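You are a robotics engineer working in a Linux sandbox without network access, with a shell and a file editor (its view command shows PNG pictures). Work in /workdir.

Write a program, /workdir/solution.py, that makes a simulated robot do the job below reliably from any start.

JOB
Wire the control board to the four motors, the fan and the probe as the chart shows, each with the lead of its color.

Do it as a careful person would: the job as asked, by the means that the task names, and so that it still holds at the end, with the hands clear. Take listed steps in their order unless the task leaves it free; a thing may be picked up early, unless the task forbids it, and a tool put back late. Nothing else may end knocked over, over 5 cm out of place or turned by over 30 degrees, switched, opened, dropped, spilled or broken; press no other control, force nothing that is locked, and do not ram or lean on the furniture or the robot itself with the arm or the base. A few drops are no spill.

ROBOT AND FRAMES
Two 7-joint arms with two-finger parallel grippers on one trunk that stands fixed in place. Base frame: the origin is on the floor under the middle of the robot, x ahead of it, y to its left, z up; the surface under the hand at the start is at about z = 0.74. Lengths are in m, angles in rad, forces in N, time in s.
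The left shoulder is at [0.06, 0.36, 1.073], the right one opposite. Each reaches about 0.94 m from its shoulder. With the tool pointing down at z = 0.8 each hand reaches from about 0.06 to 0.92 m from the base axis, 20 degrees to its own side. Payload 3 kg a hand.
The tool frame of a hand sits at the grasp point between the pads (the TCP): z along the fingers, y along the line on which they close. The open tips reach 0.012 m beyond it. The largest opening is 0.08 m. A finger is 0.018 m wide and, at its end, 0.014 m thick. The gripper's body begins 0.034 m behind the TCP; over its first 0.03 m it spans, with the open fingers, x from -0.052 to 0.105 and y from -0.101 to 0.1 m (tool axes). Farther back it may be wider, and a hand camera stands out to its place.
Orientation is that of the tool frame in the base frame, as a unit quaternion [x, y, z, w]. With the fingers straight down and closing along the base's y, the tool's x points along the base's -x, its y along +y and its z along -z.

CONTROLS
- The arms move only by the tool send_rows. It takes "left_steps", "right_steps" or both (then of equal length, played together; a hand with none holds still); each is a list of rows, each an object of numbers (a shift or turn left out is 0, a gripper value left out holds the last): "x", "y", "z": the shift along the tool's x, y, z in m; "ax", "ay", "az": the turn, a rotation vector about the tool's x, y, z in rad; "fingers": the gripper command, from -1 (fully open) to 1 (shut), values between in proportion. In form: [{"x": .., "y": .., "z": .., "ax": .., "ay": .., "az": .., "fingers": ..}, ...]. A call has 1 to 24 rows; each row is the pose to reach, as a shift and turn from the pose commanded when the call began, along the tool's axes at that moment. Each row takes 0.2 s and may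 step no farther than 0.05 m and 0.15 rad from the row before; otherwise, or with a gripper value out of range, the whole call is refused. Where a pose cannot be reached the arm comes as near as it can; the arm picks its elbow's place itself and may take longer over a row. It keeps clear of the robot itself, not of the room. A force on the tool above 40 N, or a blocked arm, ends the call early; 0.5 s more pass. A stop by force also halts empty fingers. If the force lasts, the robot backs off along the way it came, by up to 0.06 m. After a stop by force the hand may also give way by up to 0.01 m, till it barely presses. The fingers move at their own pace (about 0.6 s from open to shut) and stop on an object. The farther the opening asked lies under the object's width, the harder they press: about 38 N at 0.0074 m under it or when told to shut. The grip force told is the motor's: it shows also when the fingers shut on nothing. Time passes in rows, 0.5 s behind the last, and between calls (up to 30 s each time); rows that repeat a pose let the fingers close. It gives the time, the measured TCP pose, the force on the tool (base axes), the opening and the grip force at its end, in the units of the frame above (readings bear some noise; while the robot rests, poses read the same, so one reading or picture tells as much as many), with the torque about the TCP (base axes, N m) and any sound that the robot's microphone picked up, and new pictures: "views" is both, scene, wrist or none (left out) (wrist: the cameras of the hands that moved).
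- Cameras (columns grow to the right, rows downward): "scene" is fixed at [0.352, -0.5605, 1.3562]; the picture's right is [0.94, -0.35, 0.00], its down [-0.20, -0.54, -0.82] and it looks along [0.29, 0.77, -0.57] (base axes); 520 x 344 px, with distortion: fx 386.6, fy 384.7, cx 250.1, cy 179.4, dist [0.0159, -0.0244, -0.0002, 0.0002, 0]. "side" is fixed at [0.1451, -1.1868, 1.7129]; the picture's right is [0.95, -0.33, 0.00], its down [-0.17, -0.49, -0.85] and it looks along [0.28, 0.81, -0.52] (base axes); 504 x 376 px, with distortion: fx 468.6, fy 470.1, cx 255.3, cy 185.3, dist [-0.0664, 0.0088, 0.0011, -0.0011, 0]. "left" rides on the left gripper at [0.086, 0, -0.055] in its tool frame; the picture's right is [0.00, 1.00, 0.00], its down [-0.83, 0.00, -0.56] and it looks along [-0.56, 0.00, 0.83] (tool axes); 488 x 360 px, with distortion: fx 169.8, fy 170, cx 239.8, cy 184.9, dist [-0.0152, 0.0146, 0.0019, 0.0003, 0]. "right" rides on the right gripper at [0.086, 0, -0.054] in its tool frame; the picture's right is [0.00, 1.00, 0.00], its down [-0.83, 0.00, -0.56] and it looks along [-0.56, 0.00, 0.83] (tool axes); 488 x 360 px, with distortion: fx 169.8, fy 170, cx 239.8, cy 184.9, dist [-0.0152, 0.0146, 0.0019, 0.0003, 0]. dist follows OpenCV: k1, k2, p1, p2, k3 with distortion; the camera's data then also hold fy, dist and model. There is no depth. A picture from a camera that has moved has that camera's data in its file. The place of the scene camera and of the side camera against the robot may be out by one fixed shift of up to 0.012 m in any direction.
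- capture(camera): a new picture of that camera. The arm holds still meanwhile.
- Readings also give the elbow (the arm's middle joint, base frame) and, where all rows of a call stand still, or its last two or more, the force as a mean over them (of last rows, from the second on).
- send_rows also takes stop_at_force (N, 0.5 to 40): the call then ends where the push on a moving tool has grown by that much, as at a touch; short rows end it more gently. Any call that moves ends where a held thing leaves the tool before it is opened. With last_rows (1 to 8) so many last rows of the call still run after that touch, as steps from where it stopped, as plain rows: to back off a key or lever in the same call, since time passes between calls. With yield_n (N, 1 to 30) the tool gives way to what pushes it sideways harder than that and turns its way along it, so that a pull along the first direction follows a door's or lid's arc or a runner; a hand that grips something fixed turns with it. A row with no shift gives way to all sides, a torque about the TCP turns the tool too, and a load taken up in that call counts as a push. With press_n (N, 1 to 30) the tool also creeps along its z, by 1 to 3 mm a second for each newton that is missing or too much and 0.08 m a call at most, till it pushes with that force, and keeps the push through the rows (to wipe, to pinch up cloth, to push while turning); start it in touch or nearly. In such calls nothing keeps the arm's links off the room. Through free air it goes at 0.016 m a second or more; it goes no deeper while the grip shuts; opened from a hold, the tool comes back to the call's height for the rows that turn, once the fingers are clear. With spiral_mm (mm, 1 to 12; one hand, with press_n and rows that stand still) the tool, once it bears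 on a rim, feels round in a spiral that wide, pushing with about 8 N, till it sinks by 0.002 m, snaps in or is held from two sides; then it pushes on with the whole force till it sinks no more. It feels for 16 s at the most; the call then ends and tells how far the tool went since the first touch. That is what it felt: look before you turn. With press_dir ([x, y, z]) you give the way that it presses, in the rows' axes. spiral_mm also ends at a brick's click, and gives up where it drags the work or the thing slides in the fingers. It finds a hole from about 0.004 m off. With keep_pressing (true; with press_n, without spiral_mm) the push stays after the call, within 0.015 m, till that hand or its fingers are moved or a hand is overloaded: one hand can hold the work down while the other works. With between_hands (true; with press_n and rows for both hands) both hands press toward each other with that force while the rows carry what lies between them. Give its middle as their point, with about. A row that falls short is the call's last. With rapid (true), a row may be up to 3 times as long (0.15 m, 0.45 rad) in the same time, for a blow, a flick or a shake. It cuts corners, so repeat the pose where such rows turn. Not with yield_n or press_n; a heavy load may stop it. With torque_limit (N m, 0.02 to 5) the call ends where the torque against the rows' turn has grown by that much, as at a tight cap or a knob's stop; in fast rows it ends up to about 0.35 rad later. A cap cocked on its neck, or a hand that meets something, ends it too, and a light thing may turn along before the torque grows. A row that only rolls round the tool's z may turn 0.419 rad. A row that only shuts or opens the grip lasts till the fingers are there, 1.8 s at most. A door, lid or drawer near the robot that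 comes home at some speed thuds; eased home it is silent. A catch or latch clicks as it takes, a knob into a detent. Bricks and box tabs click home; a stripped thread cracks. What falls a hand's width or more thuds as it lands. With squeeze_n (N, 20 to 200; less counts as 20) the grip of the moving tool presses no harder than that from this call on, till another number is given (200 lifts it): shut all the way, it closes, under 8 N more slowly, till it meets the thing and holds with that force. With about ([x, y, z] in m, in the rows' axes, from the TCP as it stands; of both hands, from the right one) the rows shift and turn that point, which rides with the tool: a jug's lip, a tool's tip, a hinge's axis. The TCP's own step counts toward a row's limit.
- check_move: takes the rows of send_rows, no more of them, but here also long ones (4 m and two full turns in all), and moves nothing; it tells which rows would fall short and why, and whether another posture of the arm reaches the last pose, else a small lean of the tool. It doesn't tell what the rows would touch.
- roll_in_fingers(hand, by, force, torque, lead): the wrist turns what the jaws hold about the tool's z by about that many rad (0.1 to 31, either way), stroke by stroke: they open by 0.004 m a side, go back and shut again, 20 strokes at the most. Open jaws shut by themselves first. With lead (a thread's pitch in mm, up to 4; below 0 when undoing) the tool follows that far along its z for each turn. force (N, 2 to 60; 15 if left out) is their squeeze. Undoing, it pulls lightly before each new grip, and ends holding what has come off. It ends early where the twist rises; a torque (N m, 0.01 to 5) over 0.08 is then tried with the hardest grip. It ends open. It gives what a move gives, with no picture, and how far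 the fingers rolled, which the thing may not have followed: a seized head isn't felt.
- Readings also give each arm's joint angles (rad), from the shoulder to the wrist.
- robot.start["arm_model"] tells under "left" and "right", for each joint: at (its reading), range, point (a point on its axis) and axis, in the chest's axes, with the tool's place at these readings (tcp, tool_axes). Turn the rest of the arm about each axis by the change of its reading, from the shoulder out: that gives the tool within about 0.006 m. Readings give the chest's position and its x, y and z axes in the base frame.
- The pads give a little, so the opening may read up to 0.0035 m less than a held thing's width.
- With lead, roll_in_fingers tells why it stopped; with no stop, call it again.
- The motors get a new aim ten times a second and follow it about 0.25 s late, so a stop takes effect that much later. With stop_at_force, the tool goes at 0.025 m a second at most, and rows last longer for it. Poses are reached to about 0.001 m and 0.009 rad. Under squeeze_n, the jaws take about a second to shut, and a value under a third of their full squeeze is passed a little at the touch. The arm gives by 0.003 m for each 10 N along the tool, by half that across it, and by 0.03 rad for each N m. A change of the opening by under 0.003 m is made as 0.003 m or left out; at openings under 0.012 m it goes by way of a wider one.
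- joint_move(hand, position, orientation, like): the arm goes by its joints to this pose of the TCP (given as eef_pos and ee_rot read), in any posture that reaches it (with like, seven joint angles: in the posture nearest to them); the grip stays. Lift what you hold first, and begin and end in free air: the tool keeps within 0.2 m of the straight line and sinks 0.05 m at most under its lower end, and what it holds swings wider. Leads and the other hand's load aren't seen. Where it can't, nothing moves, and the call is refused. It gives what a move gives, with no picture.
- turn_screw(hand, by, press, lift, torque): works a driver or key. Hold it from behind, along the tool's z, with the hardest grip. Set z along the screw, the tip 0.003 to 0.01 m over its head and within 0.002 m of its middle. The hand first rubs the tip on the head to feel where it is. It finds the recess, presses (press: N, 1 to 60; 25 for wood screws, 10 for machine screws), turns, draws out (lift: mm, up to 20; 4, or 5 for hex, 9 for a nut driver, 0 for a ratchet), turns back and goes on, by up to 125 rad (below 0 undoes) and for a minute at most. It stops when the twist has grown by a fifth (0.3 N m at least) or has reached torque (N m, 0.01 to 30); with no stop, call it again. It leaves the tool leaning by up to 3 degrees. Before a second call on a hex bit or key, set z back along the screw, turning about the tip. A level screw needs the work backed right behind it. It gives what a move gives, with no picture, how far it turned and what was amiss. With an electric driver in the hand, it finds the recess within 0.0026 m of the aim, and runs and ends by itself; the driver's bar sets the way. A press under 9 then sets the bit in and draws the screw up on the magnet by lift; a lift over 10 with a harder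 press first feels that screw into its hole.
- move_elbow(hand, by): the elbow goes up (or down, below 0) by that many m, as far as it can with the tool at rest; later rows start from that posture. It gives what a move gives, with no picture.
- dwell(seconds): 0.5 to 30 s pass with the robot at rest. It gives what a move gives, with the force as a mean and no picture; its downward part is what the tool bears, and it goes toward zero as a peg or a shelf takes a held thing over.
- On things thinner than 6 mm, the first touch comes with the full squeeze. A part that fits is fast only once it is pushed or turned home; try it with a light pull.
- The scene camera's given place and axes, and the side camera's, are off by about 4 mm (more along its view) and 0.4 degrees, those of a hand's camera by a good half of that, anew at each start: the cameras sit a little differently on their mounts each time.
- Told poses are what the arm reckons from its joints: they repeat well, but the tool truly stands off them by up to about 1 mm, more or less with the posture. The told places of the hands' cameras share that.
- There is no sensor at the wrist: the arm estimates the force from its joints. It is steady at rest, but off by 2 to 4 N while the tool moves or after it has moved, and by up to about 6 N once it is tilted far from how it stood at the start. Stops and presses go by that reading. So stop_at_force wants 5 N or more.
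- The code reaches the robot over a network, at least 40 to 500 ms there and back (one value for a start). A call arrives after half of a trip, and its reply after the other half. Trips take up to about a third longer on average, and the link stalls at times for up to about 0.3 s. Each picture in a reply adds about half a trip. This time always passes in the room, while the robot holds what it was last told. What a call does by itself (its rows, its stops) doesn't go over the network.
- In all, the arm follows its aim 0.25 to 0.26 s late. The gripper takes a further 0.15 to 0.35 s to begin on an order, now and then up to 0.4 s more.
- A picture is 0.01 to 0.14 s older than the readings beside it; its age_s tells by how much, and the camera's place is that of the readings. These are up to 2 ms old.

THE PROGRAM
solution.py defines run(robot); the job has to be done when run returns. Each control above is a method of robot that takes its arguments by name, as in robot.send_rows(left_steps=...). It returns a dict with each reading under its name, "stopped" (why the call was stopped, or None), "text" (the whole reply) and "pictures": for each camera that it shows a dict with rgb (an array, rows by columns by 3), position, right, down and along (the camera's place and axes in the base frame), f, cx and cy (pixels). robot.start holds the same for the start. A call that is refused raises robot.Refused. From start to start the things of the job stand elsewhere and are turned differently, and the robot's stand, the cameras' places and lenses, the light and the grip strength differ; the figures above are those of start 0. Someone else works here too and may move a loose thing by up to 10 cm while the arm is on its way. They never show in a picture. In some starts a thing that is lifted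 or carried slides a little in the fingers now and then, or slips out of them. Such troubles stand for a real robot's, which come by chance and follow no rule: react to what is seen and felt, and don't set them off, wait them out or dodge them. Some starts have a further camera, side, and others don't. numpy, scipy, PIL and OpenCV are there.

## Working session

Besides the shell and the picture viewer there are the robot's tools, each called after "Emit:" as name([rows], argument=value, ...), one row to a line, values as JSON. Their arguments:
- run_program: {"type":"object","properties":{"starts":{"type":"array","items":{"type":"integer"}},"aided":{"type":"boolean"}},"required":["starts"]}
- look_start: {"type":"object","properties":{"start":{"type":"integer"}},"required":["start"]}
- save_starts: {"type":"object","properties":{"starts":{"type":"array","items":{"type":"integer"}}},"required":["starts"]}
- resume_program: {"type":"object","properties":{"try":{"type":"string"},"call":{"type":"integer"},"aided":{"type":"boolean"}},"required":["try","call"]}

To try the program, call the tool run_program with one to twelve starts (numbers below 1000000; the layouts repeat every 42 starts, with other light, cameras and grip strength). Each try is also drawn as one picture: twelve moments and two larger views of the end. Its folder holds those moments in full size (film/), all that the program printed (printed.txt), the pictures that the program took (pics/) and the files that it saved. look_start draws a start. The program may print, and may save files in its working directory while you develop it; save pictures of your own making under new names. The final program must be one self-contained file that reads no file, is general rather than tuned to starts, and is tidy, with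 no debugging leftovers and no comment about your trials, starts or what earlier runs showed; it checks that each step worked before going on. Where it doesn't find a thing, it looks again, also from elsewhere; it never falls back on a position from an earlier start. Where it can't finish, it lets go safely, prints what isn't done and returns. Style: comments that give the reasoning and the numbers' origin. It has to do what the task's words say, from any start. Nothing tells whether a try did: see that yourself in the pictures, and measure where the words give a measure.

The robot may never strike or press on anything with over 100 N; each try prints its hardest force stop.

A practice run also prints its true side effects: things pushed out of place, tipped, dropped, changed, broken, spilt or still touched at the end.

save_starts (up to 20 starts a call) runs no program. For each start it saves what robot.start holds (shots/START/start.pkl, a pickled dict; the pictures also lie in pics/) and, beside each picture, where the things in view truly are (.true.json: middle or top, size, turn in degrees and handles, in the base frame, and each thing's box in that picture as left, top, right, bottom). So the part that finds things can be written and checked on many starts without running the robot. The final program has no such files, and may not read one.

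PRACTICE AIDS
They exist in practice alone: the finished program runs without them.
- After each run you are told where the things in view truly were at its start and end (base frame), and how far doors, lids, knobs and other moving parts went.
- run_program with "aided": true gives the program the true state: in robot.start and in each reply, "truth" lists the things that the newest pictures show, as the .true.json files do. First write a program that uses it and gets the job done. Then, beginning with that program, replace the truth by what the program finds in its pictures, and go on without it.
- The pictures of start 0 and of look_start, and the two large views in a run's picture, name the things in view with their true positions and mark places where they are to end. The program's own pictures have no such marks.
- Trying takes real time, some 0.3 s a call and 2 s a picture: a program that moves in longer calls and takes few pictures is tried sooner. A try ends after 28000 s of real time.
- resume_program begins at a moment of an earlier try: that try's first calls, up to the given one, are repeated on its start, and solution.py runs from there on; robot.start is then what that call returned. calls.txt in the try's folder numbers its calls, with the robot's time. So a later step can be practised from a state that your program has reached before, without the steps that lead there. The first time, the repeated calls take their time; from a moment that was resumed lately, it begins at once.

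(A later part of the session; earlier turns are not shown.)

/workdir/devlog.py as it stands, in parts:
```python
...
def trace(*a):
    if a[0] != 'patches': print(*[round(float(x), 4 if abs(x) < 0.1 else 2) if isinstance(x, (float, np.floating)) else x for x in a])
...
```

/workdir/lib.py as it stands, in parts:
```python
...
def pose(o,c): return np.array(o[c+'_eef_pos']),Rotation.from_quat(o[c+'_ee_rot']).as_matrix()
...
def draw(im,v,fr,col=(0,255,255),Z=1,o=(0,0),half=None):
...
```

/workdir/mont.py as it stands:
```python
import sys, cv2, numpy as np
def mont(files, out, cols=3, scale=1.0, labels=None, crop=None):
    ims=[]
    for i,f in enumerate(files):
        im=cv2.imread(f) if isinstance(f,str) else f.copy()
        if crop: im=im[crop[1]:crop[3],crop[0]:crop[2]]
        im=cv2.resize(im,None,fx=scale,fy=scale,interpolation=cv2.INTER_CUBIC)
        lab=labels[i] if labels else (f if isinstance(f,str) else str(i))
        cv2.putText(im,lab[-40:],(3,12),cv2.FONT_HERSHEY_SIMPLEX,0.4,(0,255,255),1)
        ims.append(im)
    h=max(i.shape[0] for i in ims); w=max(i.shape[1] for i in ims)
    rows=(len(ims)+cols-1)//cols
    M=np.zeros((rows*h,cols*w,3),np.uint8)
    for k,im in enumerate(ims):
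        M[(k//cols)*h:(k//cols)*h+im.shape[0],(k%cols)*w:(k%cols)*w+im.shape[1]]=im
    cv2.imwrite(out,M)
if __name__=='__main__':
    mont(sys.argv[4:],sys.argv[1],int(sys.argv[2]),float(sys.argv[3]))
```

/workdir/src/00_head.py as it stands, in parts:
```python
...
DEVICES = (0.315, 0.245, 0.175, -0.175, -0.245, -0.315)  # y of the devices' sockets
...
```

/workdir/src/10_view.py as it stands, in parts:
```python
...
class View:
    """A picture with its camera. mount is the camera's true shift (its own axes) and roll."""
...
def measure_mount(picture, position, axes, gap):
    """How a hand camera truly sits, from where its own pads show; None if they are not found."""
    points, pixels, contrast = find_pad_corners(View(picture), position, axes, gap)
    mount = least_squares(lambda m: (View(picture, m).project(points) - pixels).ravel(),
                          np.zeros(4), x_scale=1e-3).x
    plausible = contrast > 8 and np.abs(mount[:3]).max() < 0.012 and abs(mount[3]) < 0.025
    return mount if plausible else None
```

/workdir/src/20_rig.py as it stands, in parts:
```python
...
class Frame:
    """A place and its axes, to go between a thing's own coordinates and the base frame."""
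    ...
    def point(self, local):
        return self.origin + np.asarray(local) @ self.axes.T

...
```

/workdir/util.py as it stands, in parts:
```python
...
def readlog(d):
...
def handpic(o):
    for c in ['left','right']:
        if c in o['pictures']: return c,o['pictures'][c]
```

Emit:
run_program(starts=[0,1,7,10])

```text
start 0: the program ran to its end; ended at 10 s after 4 calls; force stops 0; side effects: none; picture: runs/008_start0/film.png
truly, at the start (base frame, m): red lead middle [0.51, 0.367, 0.743]; red plug middle [0.639, 0.369, 0.747], turned -76.0 degrees; red plug middle [0.625, 0.427, 0.747], turned -76.0 degrees; yellow lead middle [0.472, 0.539, 0.742]; yellow plug middle [0.594, 0.495, 0.747], turned -96.0 degrees; yellow plug middle [0.6, 0.555, 0.747], turned -96.0 degrees; green lead middle [0.516, 0.151, 0.743]; green plug middle [0.641, 0.186, 0.747], turned -61.0 degrees; green plug middle [0.612, 0.239, 0.747], turned -61.0 degrees; blue lead middle [0.582, 0.196, 0.748]; blue plug middle [0.702, 0.161, 0.747], turned -114.0 degrees; blue plug middle [0.677, 0.106, 0.747], turned -114.0 degrees; orange lead middle [0.544, -0.172, 0.743]; orange plug middle [0.666, -0.129, 0.747], turned -84.0 degrees; orange plug middle [0.672, -0.189, 0.747], turned -84.0 degrees; white lead middle [0.479, 0.049, 0.744]
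truly, at the end (base frame, m): red lead middle [0.51, 0.367, 0.743]; red plug middle [0.639, 0.369, 0.747], turned -76.0 degrees; red plug middle [0.625, 0.427, 0.747], turned -76.0 degrees; yellow lead middle [0.472, 0.539, 0.742]; yellow plug middle [0.594, 0.495, 0.747], turned -96.0 degrees; yellow plug middle [0.6, 0.555, 0.747], turned -96.0 degrees; green lead middle [0.516, 0.151, 0.743]; green plug middle [0.641, 0.186, 0.747], turned -61.0 degrees; green plug middle [0.612, 0.239, 0.747], turned -61.0 degrees; blue lead middle [0.582, 0.196, 0.748]; blue plug middle [0.702, 0.161, 0.747], turned -114.0 degrees; blue plug middle [0.677, 0.106, 0.747], turned -114.0 degrees; orange lead middle [0.544, -0.172, 0.743]; orange plug middle [0.666, -0.129, 0.747], turned -84.0 degrees; orange plug middle [0.672, -0.189, 0.747], turned -84.0 degrees; white lead middle [0.479, 0.049, 0.744]

start 1: the program ran to its end; ended at 382 s after 166 calls; force stops 0; side effects: none; picture: runs/008_start1/film.png
truly, at the start (base frame, m): red lead middle [0.601, 0.488, 0.743]; red plug middle [0.714, 0.425, 0.747], turned -106.0 degrees; red plug middle [0.731, 0.483, 0.747], turned -106.0 degrees; yellow lead middle [0.554, 0.671, 0.743]; yellow plug middle [0.631, 0.566, 0.747], turned -130.0 degrees; yellow plug middle [0.67, 0.612, 0.747], turned -130.0 degrees; green lead middle [0.614, 0.335, 0.743]; green plug middle [0.736, 0.291, 0.747], turned -96.0 degrees; green plug middle [0.743, 0.351, 0.747], turned -96.0 degrees; blue lead middle [0.604, 0.2, 0.743]; blue plug middle [0.733, 0.213, 0.747], turned -97.0 degrees; blue plug middle [0.725, 0.154, 0.747], turned -98.0 degrees; orange lead middle [0.584, -0.138, 0.743]; orange plug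 middle [0.696, -0.073, 0.747], turned -73.0 degrees; orange plug middle [0.713, -0.13, 0.747], turned -73.0 degrees; white lead middle [0.542, 0.046, 0.743]
truly, at the end (base frame, m): red lead middle [0.681, 0.434, 0.754]; red plug middle [0.799, 0.32, 0.77], turned -90.0 degrees; red plug middle [0.799, 0.545, 0.77], turned -90.0 degrees; yellow lead middle [0.677, 0.377, 0.755]; yellow plug middle [0.799, 0.284, 0.77], turned -90.0 degrees; yellow plug middle [0.799, 0.475, 0.77], turned -90.0 degrees; green lead middle [0.676, 0.326, 0.752]; green plug middle [0.799, 0.248, 0.77], turned -90.0 degrees; green plug middle [0.799, 0.405, 0.77], turned -90.0 degrees; blue lead middle [0.676, 0.136, 0.752]; blue plug middle [0.799, 0.212, 0.77], turned -90.0 degrees; blue plug middle [0.799, 0.055, 0.77], turned -90.0 degrees; orange lead middle [0.715, 0.025, 0.757]; orange plug middle [0.799, 0.176, 0.77], turned -90.0 degrees; orange plug middle [0.799, -0.015, 0.77], turned -90.0 degrees; white lead middle [0.681, 0.026, 0.752]

start 7: the program ran to its end; ended at 416 s after 199 calls; force stops 2, the hardest at 40 N; side effects: none; picture: runs/008_start7/film.png
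truly, at the start (base frame, m): red lead middle [0.508, 0.295, 0.741]; red plug middle [0.623, 0.272, 0.747], turned -86.0 degrees; red plug middle [0.645, 0.319, 0.747], turned -86.0 degrees; yellow lead middle [0.578, 0.47, 0.743]; yellow plug middle [0.704, 0.498, 0.747], turned -64.0 degrees; yellow plug middle [0.678, 0.552, 0.747], turned -64.0 degrees; green lead middle [0.587, 0.197, 0.743]; green plug middle [0.717, 0.196, 0.747], turned -80.0 degrees; green plug middle [0.702, 0.255, 0.747], turned -78.0 degrees; blue lead middle [0.591, 0.083, 0.743]; blue plug middle [0.743, 0.106, 0.747], turned -91.0 degrees; blue plug middle [0.687, 0.054, 0.747], turned -82.0 degrees; orange lead middle [0.615, -0.141, 0.743]; orange plug middle [0.744, -0.135, 0.747], turned -101.0 degrees; orange plug middle [0.733, -0.194, 0.747], turned -101.0 degrees; white lead middle [0.588, -0.012, 0.744]
truly, at the end (base frame, m): red lead middle [0.562, 0.239, 0.743]; red plug middle [0.698, 0.273, 0.747], turned -70.0 degrees; red plug middle [0.646, 0.331, 0.747], turned -59.0 degrees; yellow lead middle [0.689, 0.33, 0.764]; yellow plug middle [0.799, 0.234, 0.77], turned -90.0 degrees; yellow plug middle [0.799, 0.425, 0.77], turned -90.0 degrees; green lead middle [0.675, 0.278, 0.755]; green plug middle [0.799, 0.198, 0.77], turned -90.0 degrees; green plug middle [0.799, 0.355, 0.77], turned -90.0 degrees; blue lead middle [0.683, 0.105, 0.757]; blue plug middle [0.799, 0.162, 0.77], turned -90.0 degrees; blue plug middle [0.799, 0.005, 0.77], turned -92.0 degrees; orange lead middle [0.751, -0.031, 0.78]; orange plug middle [0.799, 0.126, 0.77], turned -88.0 degrees; orange plug middle [0.799, -0.065, 0.77], turned -88.0 degrees; white lead middle [0.68, -0.016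, 0.754]

start 10: the program ran to its end; ended at 11 s after 4 calls; force stops 0; side effects: none; picture: runs/008_start10/film.png
truly, at the start (base frame, m): red lead middle [0.546, 0.407, 0.744]; red plug middle [0.67, 0.37, 0.747], turned -95.0 degrees; red plug middle [0.676, 0.431, 0.747], turned -95.0 degrees; yellow lead middle [0.504, 0.49, 0.744]; yellow plug middle [0.632, 0.507, 0.747], turned -68.0 degrees; yellow plug middle [0.613, 0.564, 0.747], turned -70.0 degrees; green lead middle [0.507, 0.229, 0.744]; green plug middle [0.624, 0.173, 0.747], turned -102.0 degrees; green plug middle [0.637, 0.232, 0.747], turned -103.0 degrees; blue lead middle [0.593, 0.258, 0.743]; blue plug middle [0.719, 0.227, 0.747], turned -117.0 degrees; blue plug middle [0.692, 0.173, 0.747], turned -117.0 degrees; orange lead middle [0.588, -0.211, 0.743]; orange plug middle [0.703, -0.15, 0.747], turned -75.0 degrees; orange plug middle [0.718, -0.208, 0.747], turned -75.0 degrees; white lead middle [0.594, -0.048, 0.743]
truly, at the end (base frame, m): red lead middle [0.546, 0.407, 0.744]; red plug middle [0.67, 0.37, 0.747], turned -95.0 degrees; red plug middle [0.676, 0.431, 0.747], turned -95.0 degrees; yellow lead middle [0.504, 0.49, 0.744]; yellow plug middle [0.632, 0.507, 0.747], turned -68.0 degrees; yellow plug middle [0.613, 0.564, 0.747], turned -70.0 degrees; green lead middle [0.507, 0.229, 0.744]; green plug middle [0.624, 0.173, 0.747], turned -102.0 degrees; green plug middle [0.637, 0.232, 0.747], turned -103.0 degrees; blue lead middle [0.593, 0.258, 0.743]; blue plug middle [0.719, 0.227, 0.747], turned -117.0 degrees; blue plug middle [0.692, 0.173, 0.747], turned -117.0 degrees; orange lead middle [0.588, -0.211, 0.743];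 orange plug middle [0.703, -0.15, 0.747], turned -75.0 degrees; orange plug middle [0.718, -0.208, 0.747], turned -75.0 degrees; white lead middle [0.594, -0.048, 0.743]
```

```bash
cd /workdir; tail -4 runs/008_start0/trace.txt | cut -c1-200;  head -3 runs/008_start0/trace.txt | cut -c1-300; cat > tr.sh <<'E'
#!/bin/bash
# tr.sh rundir : compact trace
grep -v "scan\|] read\|changed by as much\|heard: snap'\]" $1/trace.txt | sed 's/  */ /g; s/\[ /[/g' | cut -c1-${2:-170}
E
chmod +x tr.sh; ./tr.sh runs/008_start1 | grep "held\|push\|SNAG\|RES"; echo; ./tr.sh runs/008_start7 | grep -v "push 16 F\|gap 0.015"
```

```text
    return View(picture or self.reply["pictures"][self.name], mount, table_rgb)
                           ~~~~~~~~~~~~~~~~~~~~~~^^^^^^^^^^^
KeyError: 'left'

Traceback (most recent call last):
  File "solution.py", line 835, in run
    _run(lg)
[20] held [0.1 -0.5 0.8] [-1. -1.8] 0.69 socket [0. 0.4 -0.2] 0.76
[22] push 16 False [4.1 -1.1 0.7]
[23] push 32 True [9.4 -0.9 0.1]
[32] held [0. -0.1 0.1] [0. -1.] 0.75 socket [0. 0.2 -0.2] 0.92
[34] push 16 False [6.7 -0.5 -0. ]
[35] push 32 True [10.7 -0.2 -0.4]
[44] held [-0.1 -0.3 0.2] [-0.4 -1.5] 0.78 socket [-0. 0.6 -0.4] 0.78
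[46] push 16 False [4.9 -0. -0. ]
[47] push 32 True [10.2 -0. -0.3]
[56] held [-0.1 -0.4 0.5] [-0.9 -1.1] 0.86 socket [0. 0.6 -0.6] 0.87
[58] push 16 False [4. -0.9 0.5]
[59] push 32 True [9.7 -0.6 -0.3]
[68] held [0.3 -0.1 0.2] [0.4 0.1] 0.92 socket [0. 0.4 -0.2] 0.89
[70] push 16 False [8.2 -0.2 0.2]
[71] push 32 True [11.7 0.1 0. ]
[80] held [0.8 -0.2 0.3] [0.2 -1. ] 0.97 socket [-0. 0.6 -0.2] 0.74
[82] push 16 False [7.7 0.4 0. ]
[83] push 32 True [10.4 0.3 0.2]
[92] held [0.6 -0.3 -0. ] [0.6 -0.5] 0.94 socket [0. 0.6 -0.2] 0.61
[94] push 16 False [5.5 -0.2 0.1]
[95] push 32 True [9.6 0. 0.1]
[105] held [0.2 -0. 1.3] [0.1 -0.8] 0.94 socket [-0. 1.2 0.4] 0.91
[107] push 16 False [5.7 -0.2 0.9]
[108] push 32 True [9.1 -0.5 0.5]
[118] held [0.1 0. 0.3] [-0.1 -0.7] 0.94 socket [-0. 0.8 -0.2] 0.64
[120] push 16 False [4.8 0.2 0.2]
[121] push 32 True [10.5 -0.1 -0.4]
[130] held [0.6 -0.3 0.5] [0.4 -0.4] 0.94 socket [-0. 0.4 0. ] 0.85
[132] push 16 False [5.6 -0.3 0.6]
[133] push 32 True [10.1 -0.3 0.1]
[143] held [0.4 0.5 2.7] [0.3 2.5] 0.69 socket [0. 1.4 1.2] 0.65
[145] push 16 False [3.4 -0. -0.6]
[146] push 32 True [11. -0.1 -1.4]
[157] held [0. -0.3 1.2] [0.8 3.1] 0.89 socket [0. 0.6 -0.8] 0.46
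[159] push 16 True [8.4 0.7 0.3]
[166] RESULT 12 {'red': 0, 'orange': 0, 'yellow': 0, 'green': 0, 'blue': 0, 'white': 0} 374.4

[9] rig [808.3 179.8 770.1] 0.0003 0.54
[14] CONNECT blue -0.17 left
[15] lying blue [-125.5 -127.3 -23. ] 7.46 0.92
[20] held [0.4 -0.1 -0.1] [0.3 -2.4] 0.86 socket [-0. -0.2 -0.2] 0.94
[22] push 16 True [9.8 -0. -0.3]
[25] CONNECT blue -0.018 left
[26] lying blue [-69.9 -74.2 -23. ] -1.83 0.94
[31] held [0.3 0. -0.1] [0.1 -0.6] 0.86 socket [-0. 0. 0.] 0.79
[34] push 32 True [9.9 -0. -0.7]
[38] CONNECT orange -0.054 None
[39] lying orange [-68.8 -314.8 -23. ] -11.67 0.94
[46] CONNECT orange -0.054 left
[48] lying orange [-103.9 -80.2 -23. ] 28.41 0.92
[53] held [-0.1 0. -0.5] [-0.1 1.3] 0.89 socket [0. 0. 0.] 0.82
[56] push 32 True [9.2 0.2 -0.3]
[59] left [-2.8 -1.2 -3.7] [1.1, -1.0, -0.4] 0.0228 []
[60] CONNECT orange -0.24 right
[61] lying orange [-83.5 -356.6 -23. ] -65.43 0.89
[63] right [-0.6 0.5 0.6] [-1.0, -0.6, 1.2] 0.0279 ['stopped in row 5 (right hand): the force on the tool passed its limit at 40 N (the readings are from after the stop);
[63] SNAG orange the right hand was stopped
[64] CONNECT orange -0.24 right
[65] lying orange [-83.2 -356.3 -23. ] -65.26 0.92
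[70] held [-0.8 0. 0.5] [-0.2 -0.4] 0.94 socket [0. 0. 0.2] 0.93
[73] push 32 True [8.6 0.4 -0.1]
[76] CONNECT white -0.09 left
[78] lying white [-96.7 -169.2 -23. ] -10.34 0.61
[83] held [-0.7 0.4 -0.5] [1. -6.2] 0.47 socket [-0. 0.2 -0.8] 0.77
[86] SNAG white the plug has slipped
[87] CONNECT white -0.09 left
[88] lying white [-107.2 -88.3 -23. ] 4.14 0.75
[93] held [-1.8 -0.1 -0.4] [0.3 -0.1] 0.94 socket [-0. -0.2 -0.6] 0.78
[96] push 32 True [9.4 0.5 0. ]
[99] CONNECT white -0.32 right
[100] left [-2.2 -1.7 -1.2] [1.5, -1.8, -0.4] 0.0799 []
[101] lying white [-84.6 -229.6 -23. ] -11.78 0.64
[106] held [-1.2 0.1 1.2] [0.9 -0.6] 0.86 socket [-0. -0.2 0. ] 0.78
[109] push 32 False [7.2 0.9 0.5]
[111] held [-2. -0.2 1.3] [0. -0.1] 0.78 socket [0. 0.8 -1.2] 0.65
[115] held [-1.8 -0.2 1. ] [0.4 0.7] 0.86 socket [0. 4. -4.] 0.5
[118] push 32 True [8.9 0.7 -0.2]
[122] CONNECT green 0.018 left
[123] lying green [-96.2 15.6 -23. ] 9.71 0.94
[128] held [-0.3 -0.2 -0.2] [0.1 -0.8] 0.92 socket [0. -0. -0.2] 0.71
[131] push 32 True [9.9 -0.1 -0.3]
[134] CONNECT green 0.17 left
[135] lying green [-100.1 84.6 -23. ] 11.68 0.92
[140] held [0.6 -0.4 -0.2] [-0.5 -1. ] 0.69 socket [0. -0.2 -0.2] 0.88
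[143] push 32 True [9.9 -0.6 -0.2]
[146] CONNECT yellow 0.054 left
[147] lying yellow [-108. 315.7 -23. ] 25.81 0.94
[152] held [0.1 -0.1 0. ] [0.3 -0.8] 0.92 socket [-0. -0. 0.] 0.73
[155] push 32 True [10.3 0.4 -0.1]
[156] left [-8.7 0.4 -0.1] [0.2, -1.3, 1.3] 0.0228 []
[158] CONNECT yellow 0.24 left
[159] lying yellow [-132.3 358.2 -23. ] 73.23 0.92
[164] held [0.2 -0. 0.1] [-0.1 -0. ] 0.94 socket [0. -0.2 -0.2] 0.91
[166] push 16 True [10.2 0.1 0.1]
[169] CONNECT red 0.09 left
[170] lying red [-184.4 92.3 -23. ] 2.55 0.67
[175] held [-6.6 -0.3 0.9] [0.2 -1.2] 0.92 socket [0. -4. -4.] 0.0911
[177] left [-18.8 -0. -0.2] [0.1, -1.0, 0.5] 0.0024 ['stopped in row 5 (left hand): the force on the tool passed its limit at 40 N (the readings are from after the stop);
[179] held [0. 0. -0.] [0.1 0. ] 0.0 socket [0. 0.2 -0.6] 0.4
[179] SNAG red the plug has slipped
[181] CONNECT red 0.09 left
[182] lying red [-75.4 74.4 -23. ] 12.53 0.94
[187] held [-0.5 -0.1 1.1] [0. -0.4] 0.33 socket [0. -0.2 0. ] 0.47
[190] SNAG red the plug has slipped
[191] CONNECT red 0.09 left
[192] lying red [-115.7 90.4 -23. ] 14.67 0.92
[194] SNAG red the left hand was stopped
[199] RESULT 10 {'red': 3, 'orange': 1, 'yellow': 0, 'green': 0, 'blue': 0, 'white': 1} 409.0
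```

View /workdir/runs/008_start7/film.png

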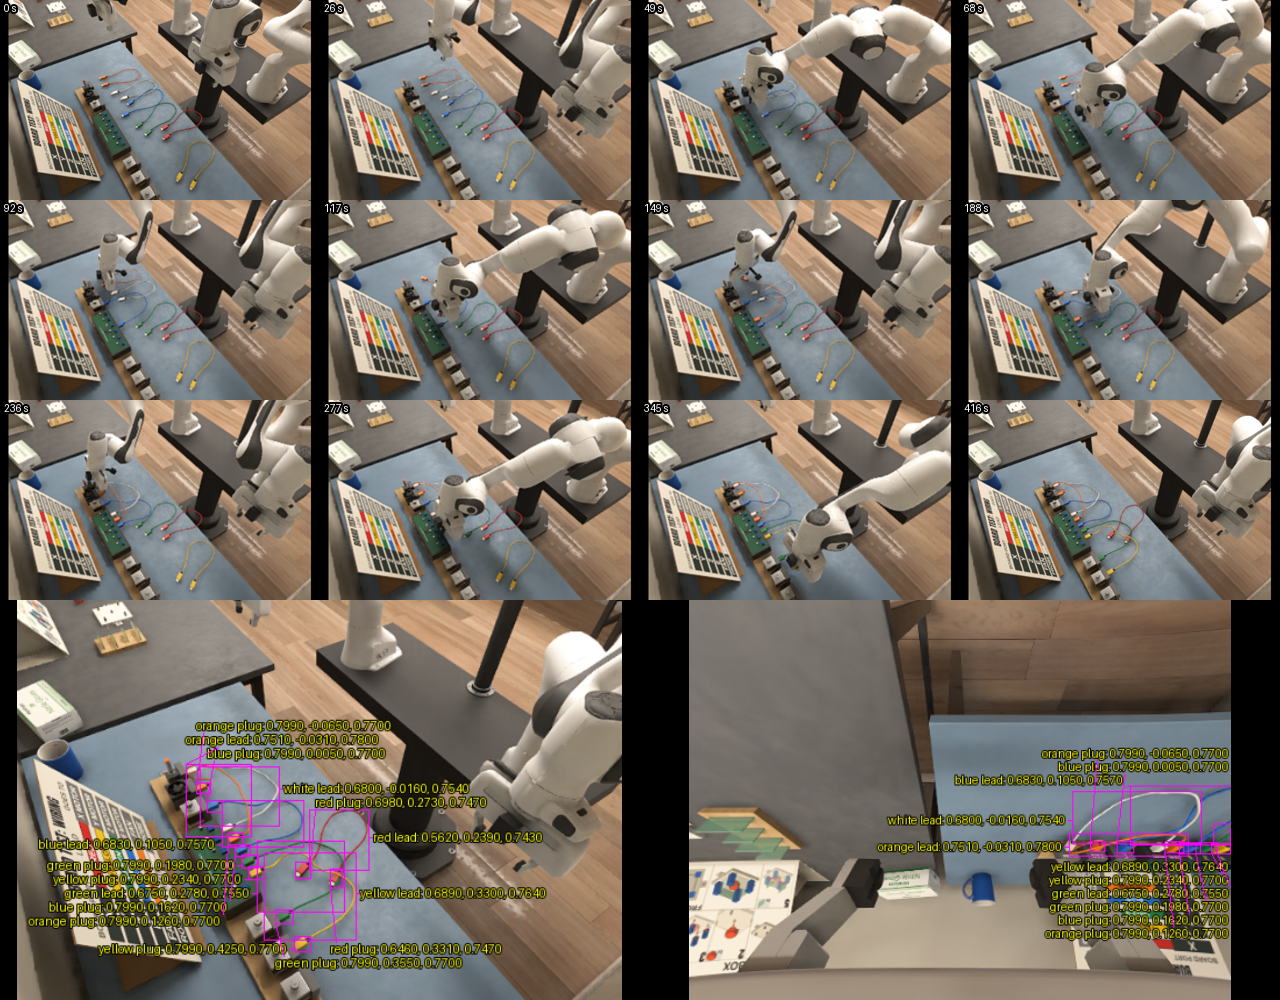

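```bash
cd /workdir; cat > sh.py <<'E'
import sys,glob,cv2
from util import *
from mont import mont
# sh.py cols scale [crop=l,t,r,b] run_start:a-b,c ...   -> tmp/m.png
cols,sc=int(sys.argv[1]),float(sys.argv[2]); ims=[];lab=[];crop=None
for a in sys.argv[3:]:
    if a.startswith('crop='): crop=eval(a[5:]); continue
    r,ns=a.split(':'); r,s=r.split('_'); L=readlog(f'runs/{int(r):03d}_start{s}')
    for q in ns.split(','):
        lo,hi=(max(L)-int(q[1:]),max(L)) if q[0]=='e' else (int(q.split('-')[0]),int(q.split('-')[-1]))
        for n in range(lo,hi+1):
            if n in L and handpic(L[n]): c,p=handpic(L[n]); ims.append(p['rgb'][::-1,::-1,::-1].copy()); lab.append(f'{r}_{s} {n} {c[0]}')
mont(ims,'tmp/m.png',cols,sc,labels=lab,crop=crop); print(len(ims))
E
python sh.py 4 0.8 8_7:59,61,78,83,111,115,170,175,182,187,192,195-198 8_1:157; python - <<'E'
from util import *
L=readlog('runs/008_start0'); print(L[4]['_kw'].keys(),len(L[4]['_kw'].get('left_steps',[])),L[4]['pictures'].keys())
E
grep -A8 "Job(robot)" runs/008_start0/trace.txt
```

```text
14
dict_keys(['right_steps', 'views']) 0 dict_keys(['right'])
    Job(robot).run()
    ~~~~~~~~~~~~~~^^
  File "solution.py", line 781, in run
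    rows = self.read_chart()
  File "solution.py", line 656, in read_chart
    table_rgb = self.left.view().table_rgb
                ~~~~~~~~~~~~~~^^
  File "solution.py", line 537, in view
    return View(picture or self.reply["pictures"][self.name], mount, table_rgb)
```

View /workdir/tmp/m.png

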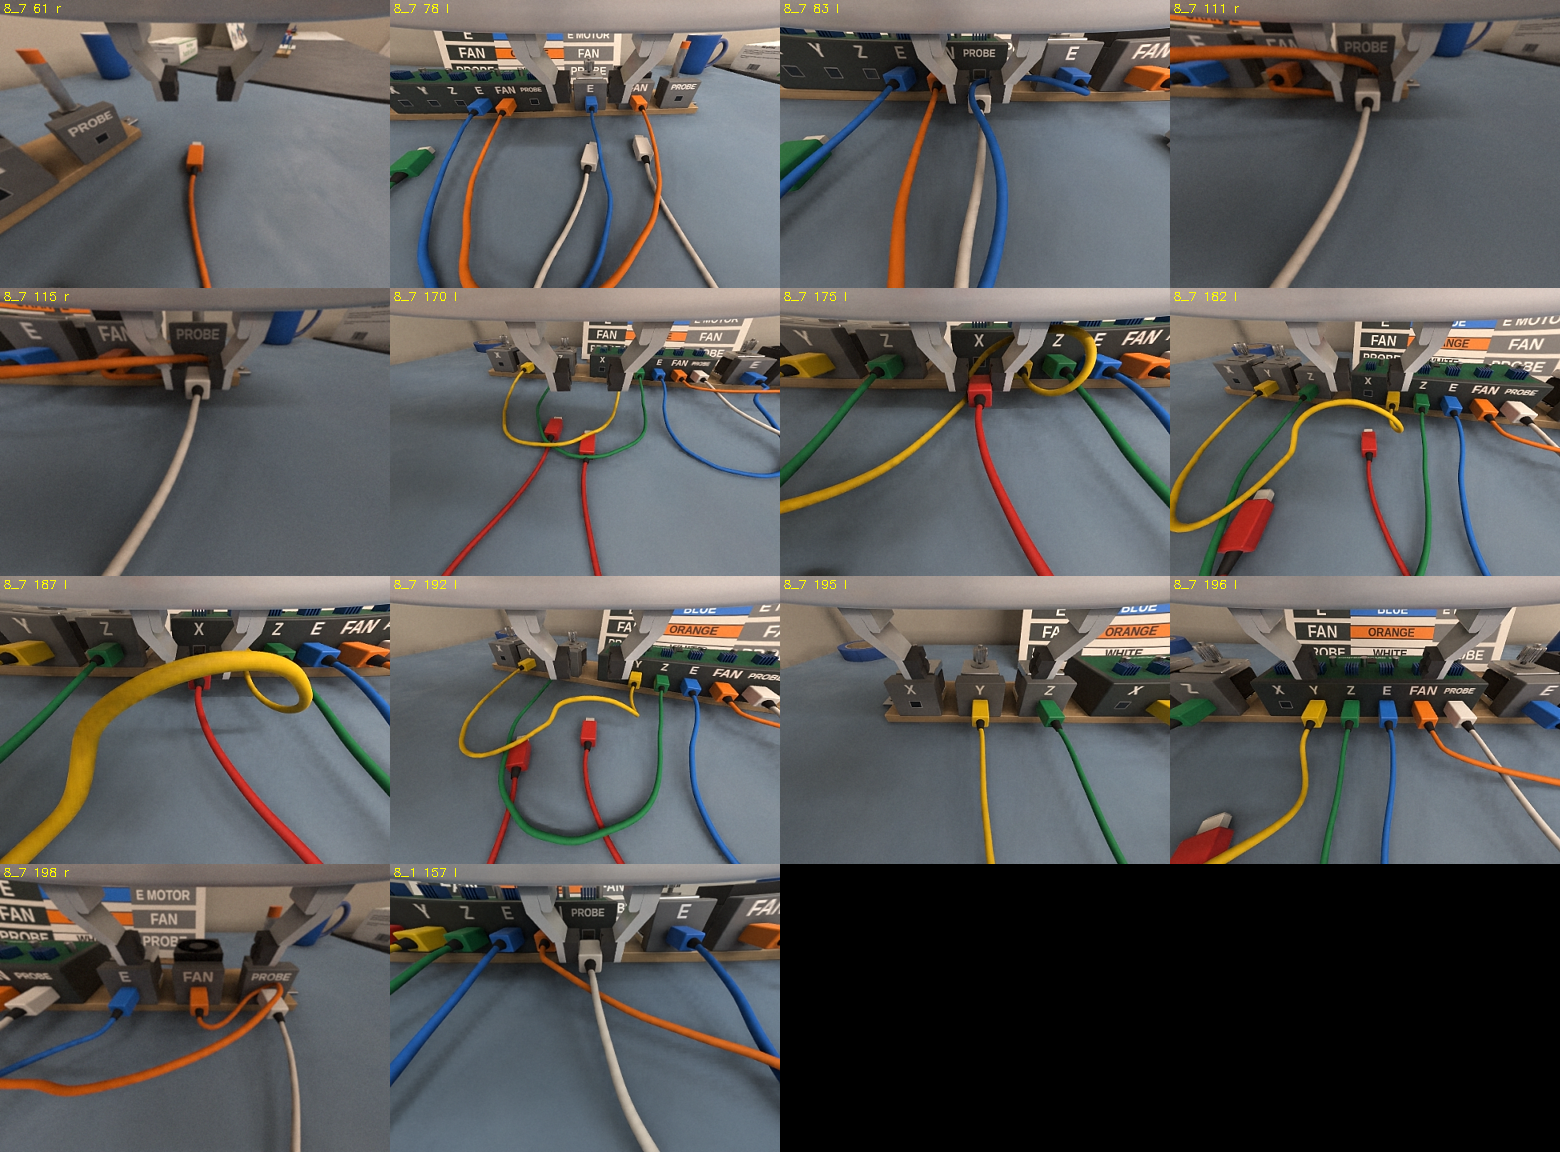

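```bash
cd /workdir
grep "^\[15[4-7]\]" runs/008_start7/trace.txt | cut -c1-250; python - <<'E'
from lib import *
L=readlog('runs/008_start7')
print(L[156]['text'].split('\n')[-3:], L[155]['left_force'])
rig=Frame([.8083,.1798,.77],0)
ims=[]
for n,c in [(61,'right'),(159,'left'),(192,'left')]:
    M=np.median([m for k in range(14) if c in L[k]['pictures'] and (m:=measure_mount(L[k]['pictures'][c],*pose(L[k],c),0.08)) is not None],0)
    v=View(L[n]['pictures'][c],M); Z=2
    im=cv2.resize(v.pixels[:,:,::-1],None,fx=Z,fy=Z,interpolation=cv2.INTER_CUBIC)
    def box(x0,x1,y,hy,top,col):
        draw(im,v,Frame(rig.point([(x0+x1)/2,y,(top-0.03)/2]),0),col,Z,half=np.array([(x1-x0)/2,hy,(top+0.03)/2]))
    box(0,.08,0,.112,.024,(0,255,255))
    for y in DEVICES: box(0,.045,y,.024,.028,(0,255,0))
    box(.012,.032,-.315,.01,.085,(255,0,255)); box(.012,.032,.315,.01,.045,(255,0,255)); box(.012,.032,.175,.01,.045,(255,0,255))
    ims.append(im[::-1,::-1][:400].copy())
mont(ims,'tmp/m.png',2,0.8)
E
```

```text
[154]      left [-13.2  -0.   -0.1] [2.2, -0.9, -0.3] 0.015 ["stopped in row 11 (left hand): the force on the tool changed by as much as was asked; the commanded pose now lies on the row's line, as far along as the tool got"]
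[154] push 16 False [ 5.8 -0.  -0.1]
[155]      left [-8.7  0.4 -0.1] [-28.3, 3.1, 8.3] 0.015 ['heard: snap']
[155] push 32 True [10.3  0.4 -0.1]
[156]      left [-8.7  0.4 -0.1] [0.2, -1.3, 1.3] 0.0228 []
['chest position: [-0.0, 0.0, 1.0731]', 'chest axes: [[1.0, 0.0, 0.0], [0.0, 1.0, 0.0], [0.0, 0.0, 1.0]]', 'stops so far: 1, the hardest at 40 N'] [-28.3, 3.1, 8.3]
```

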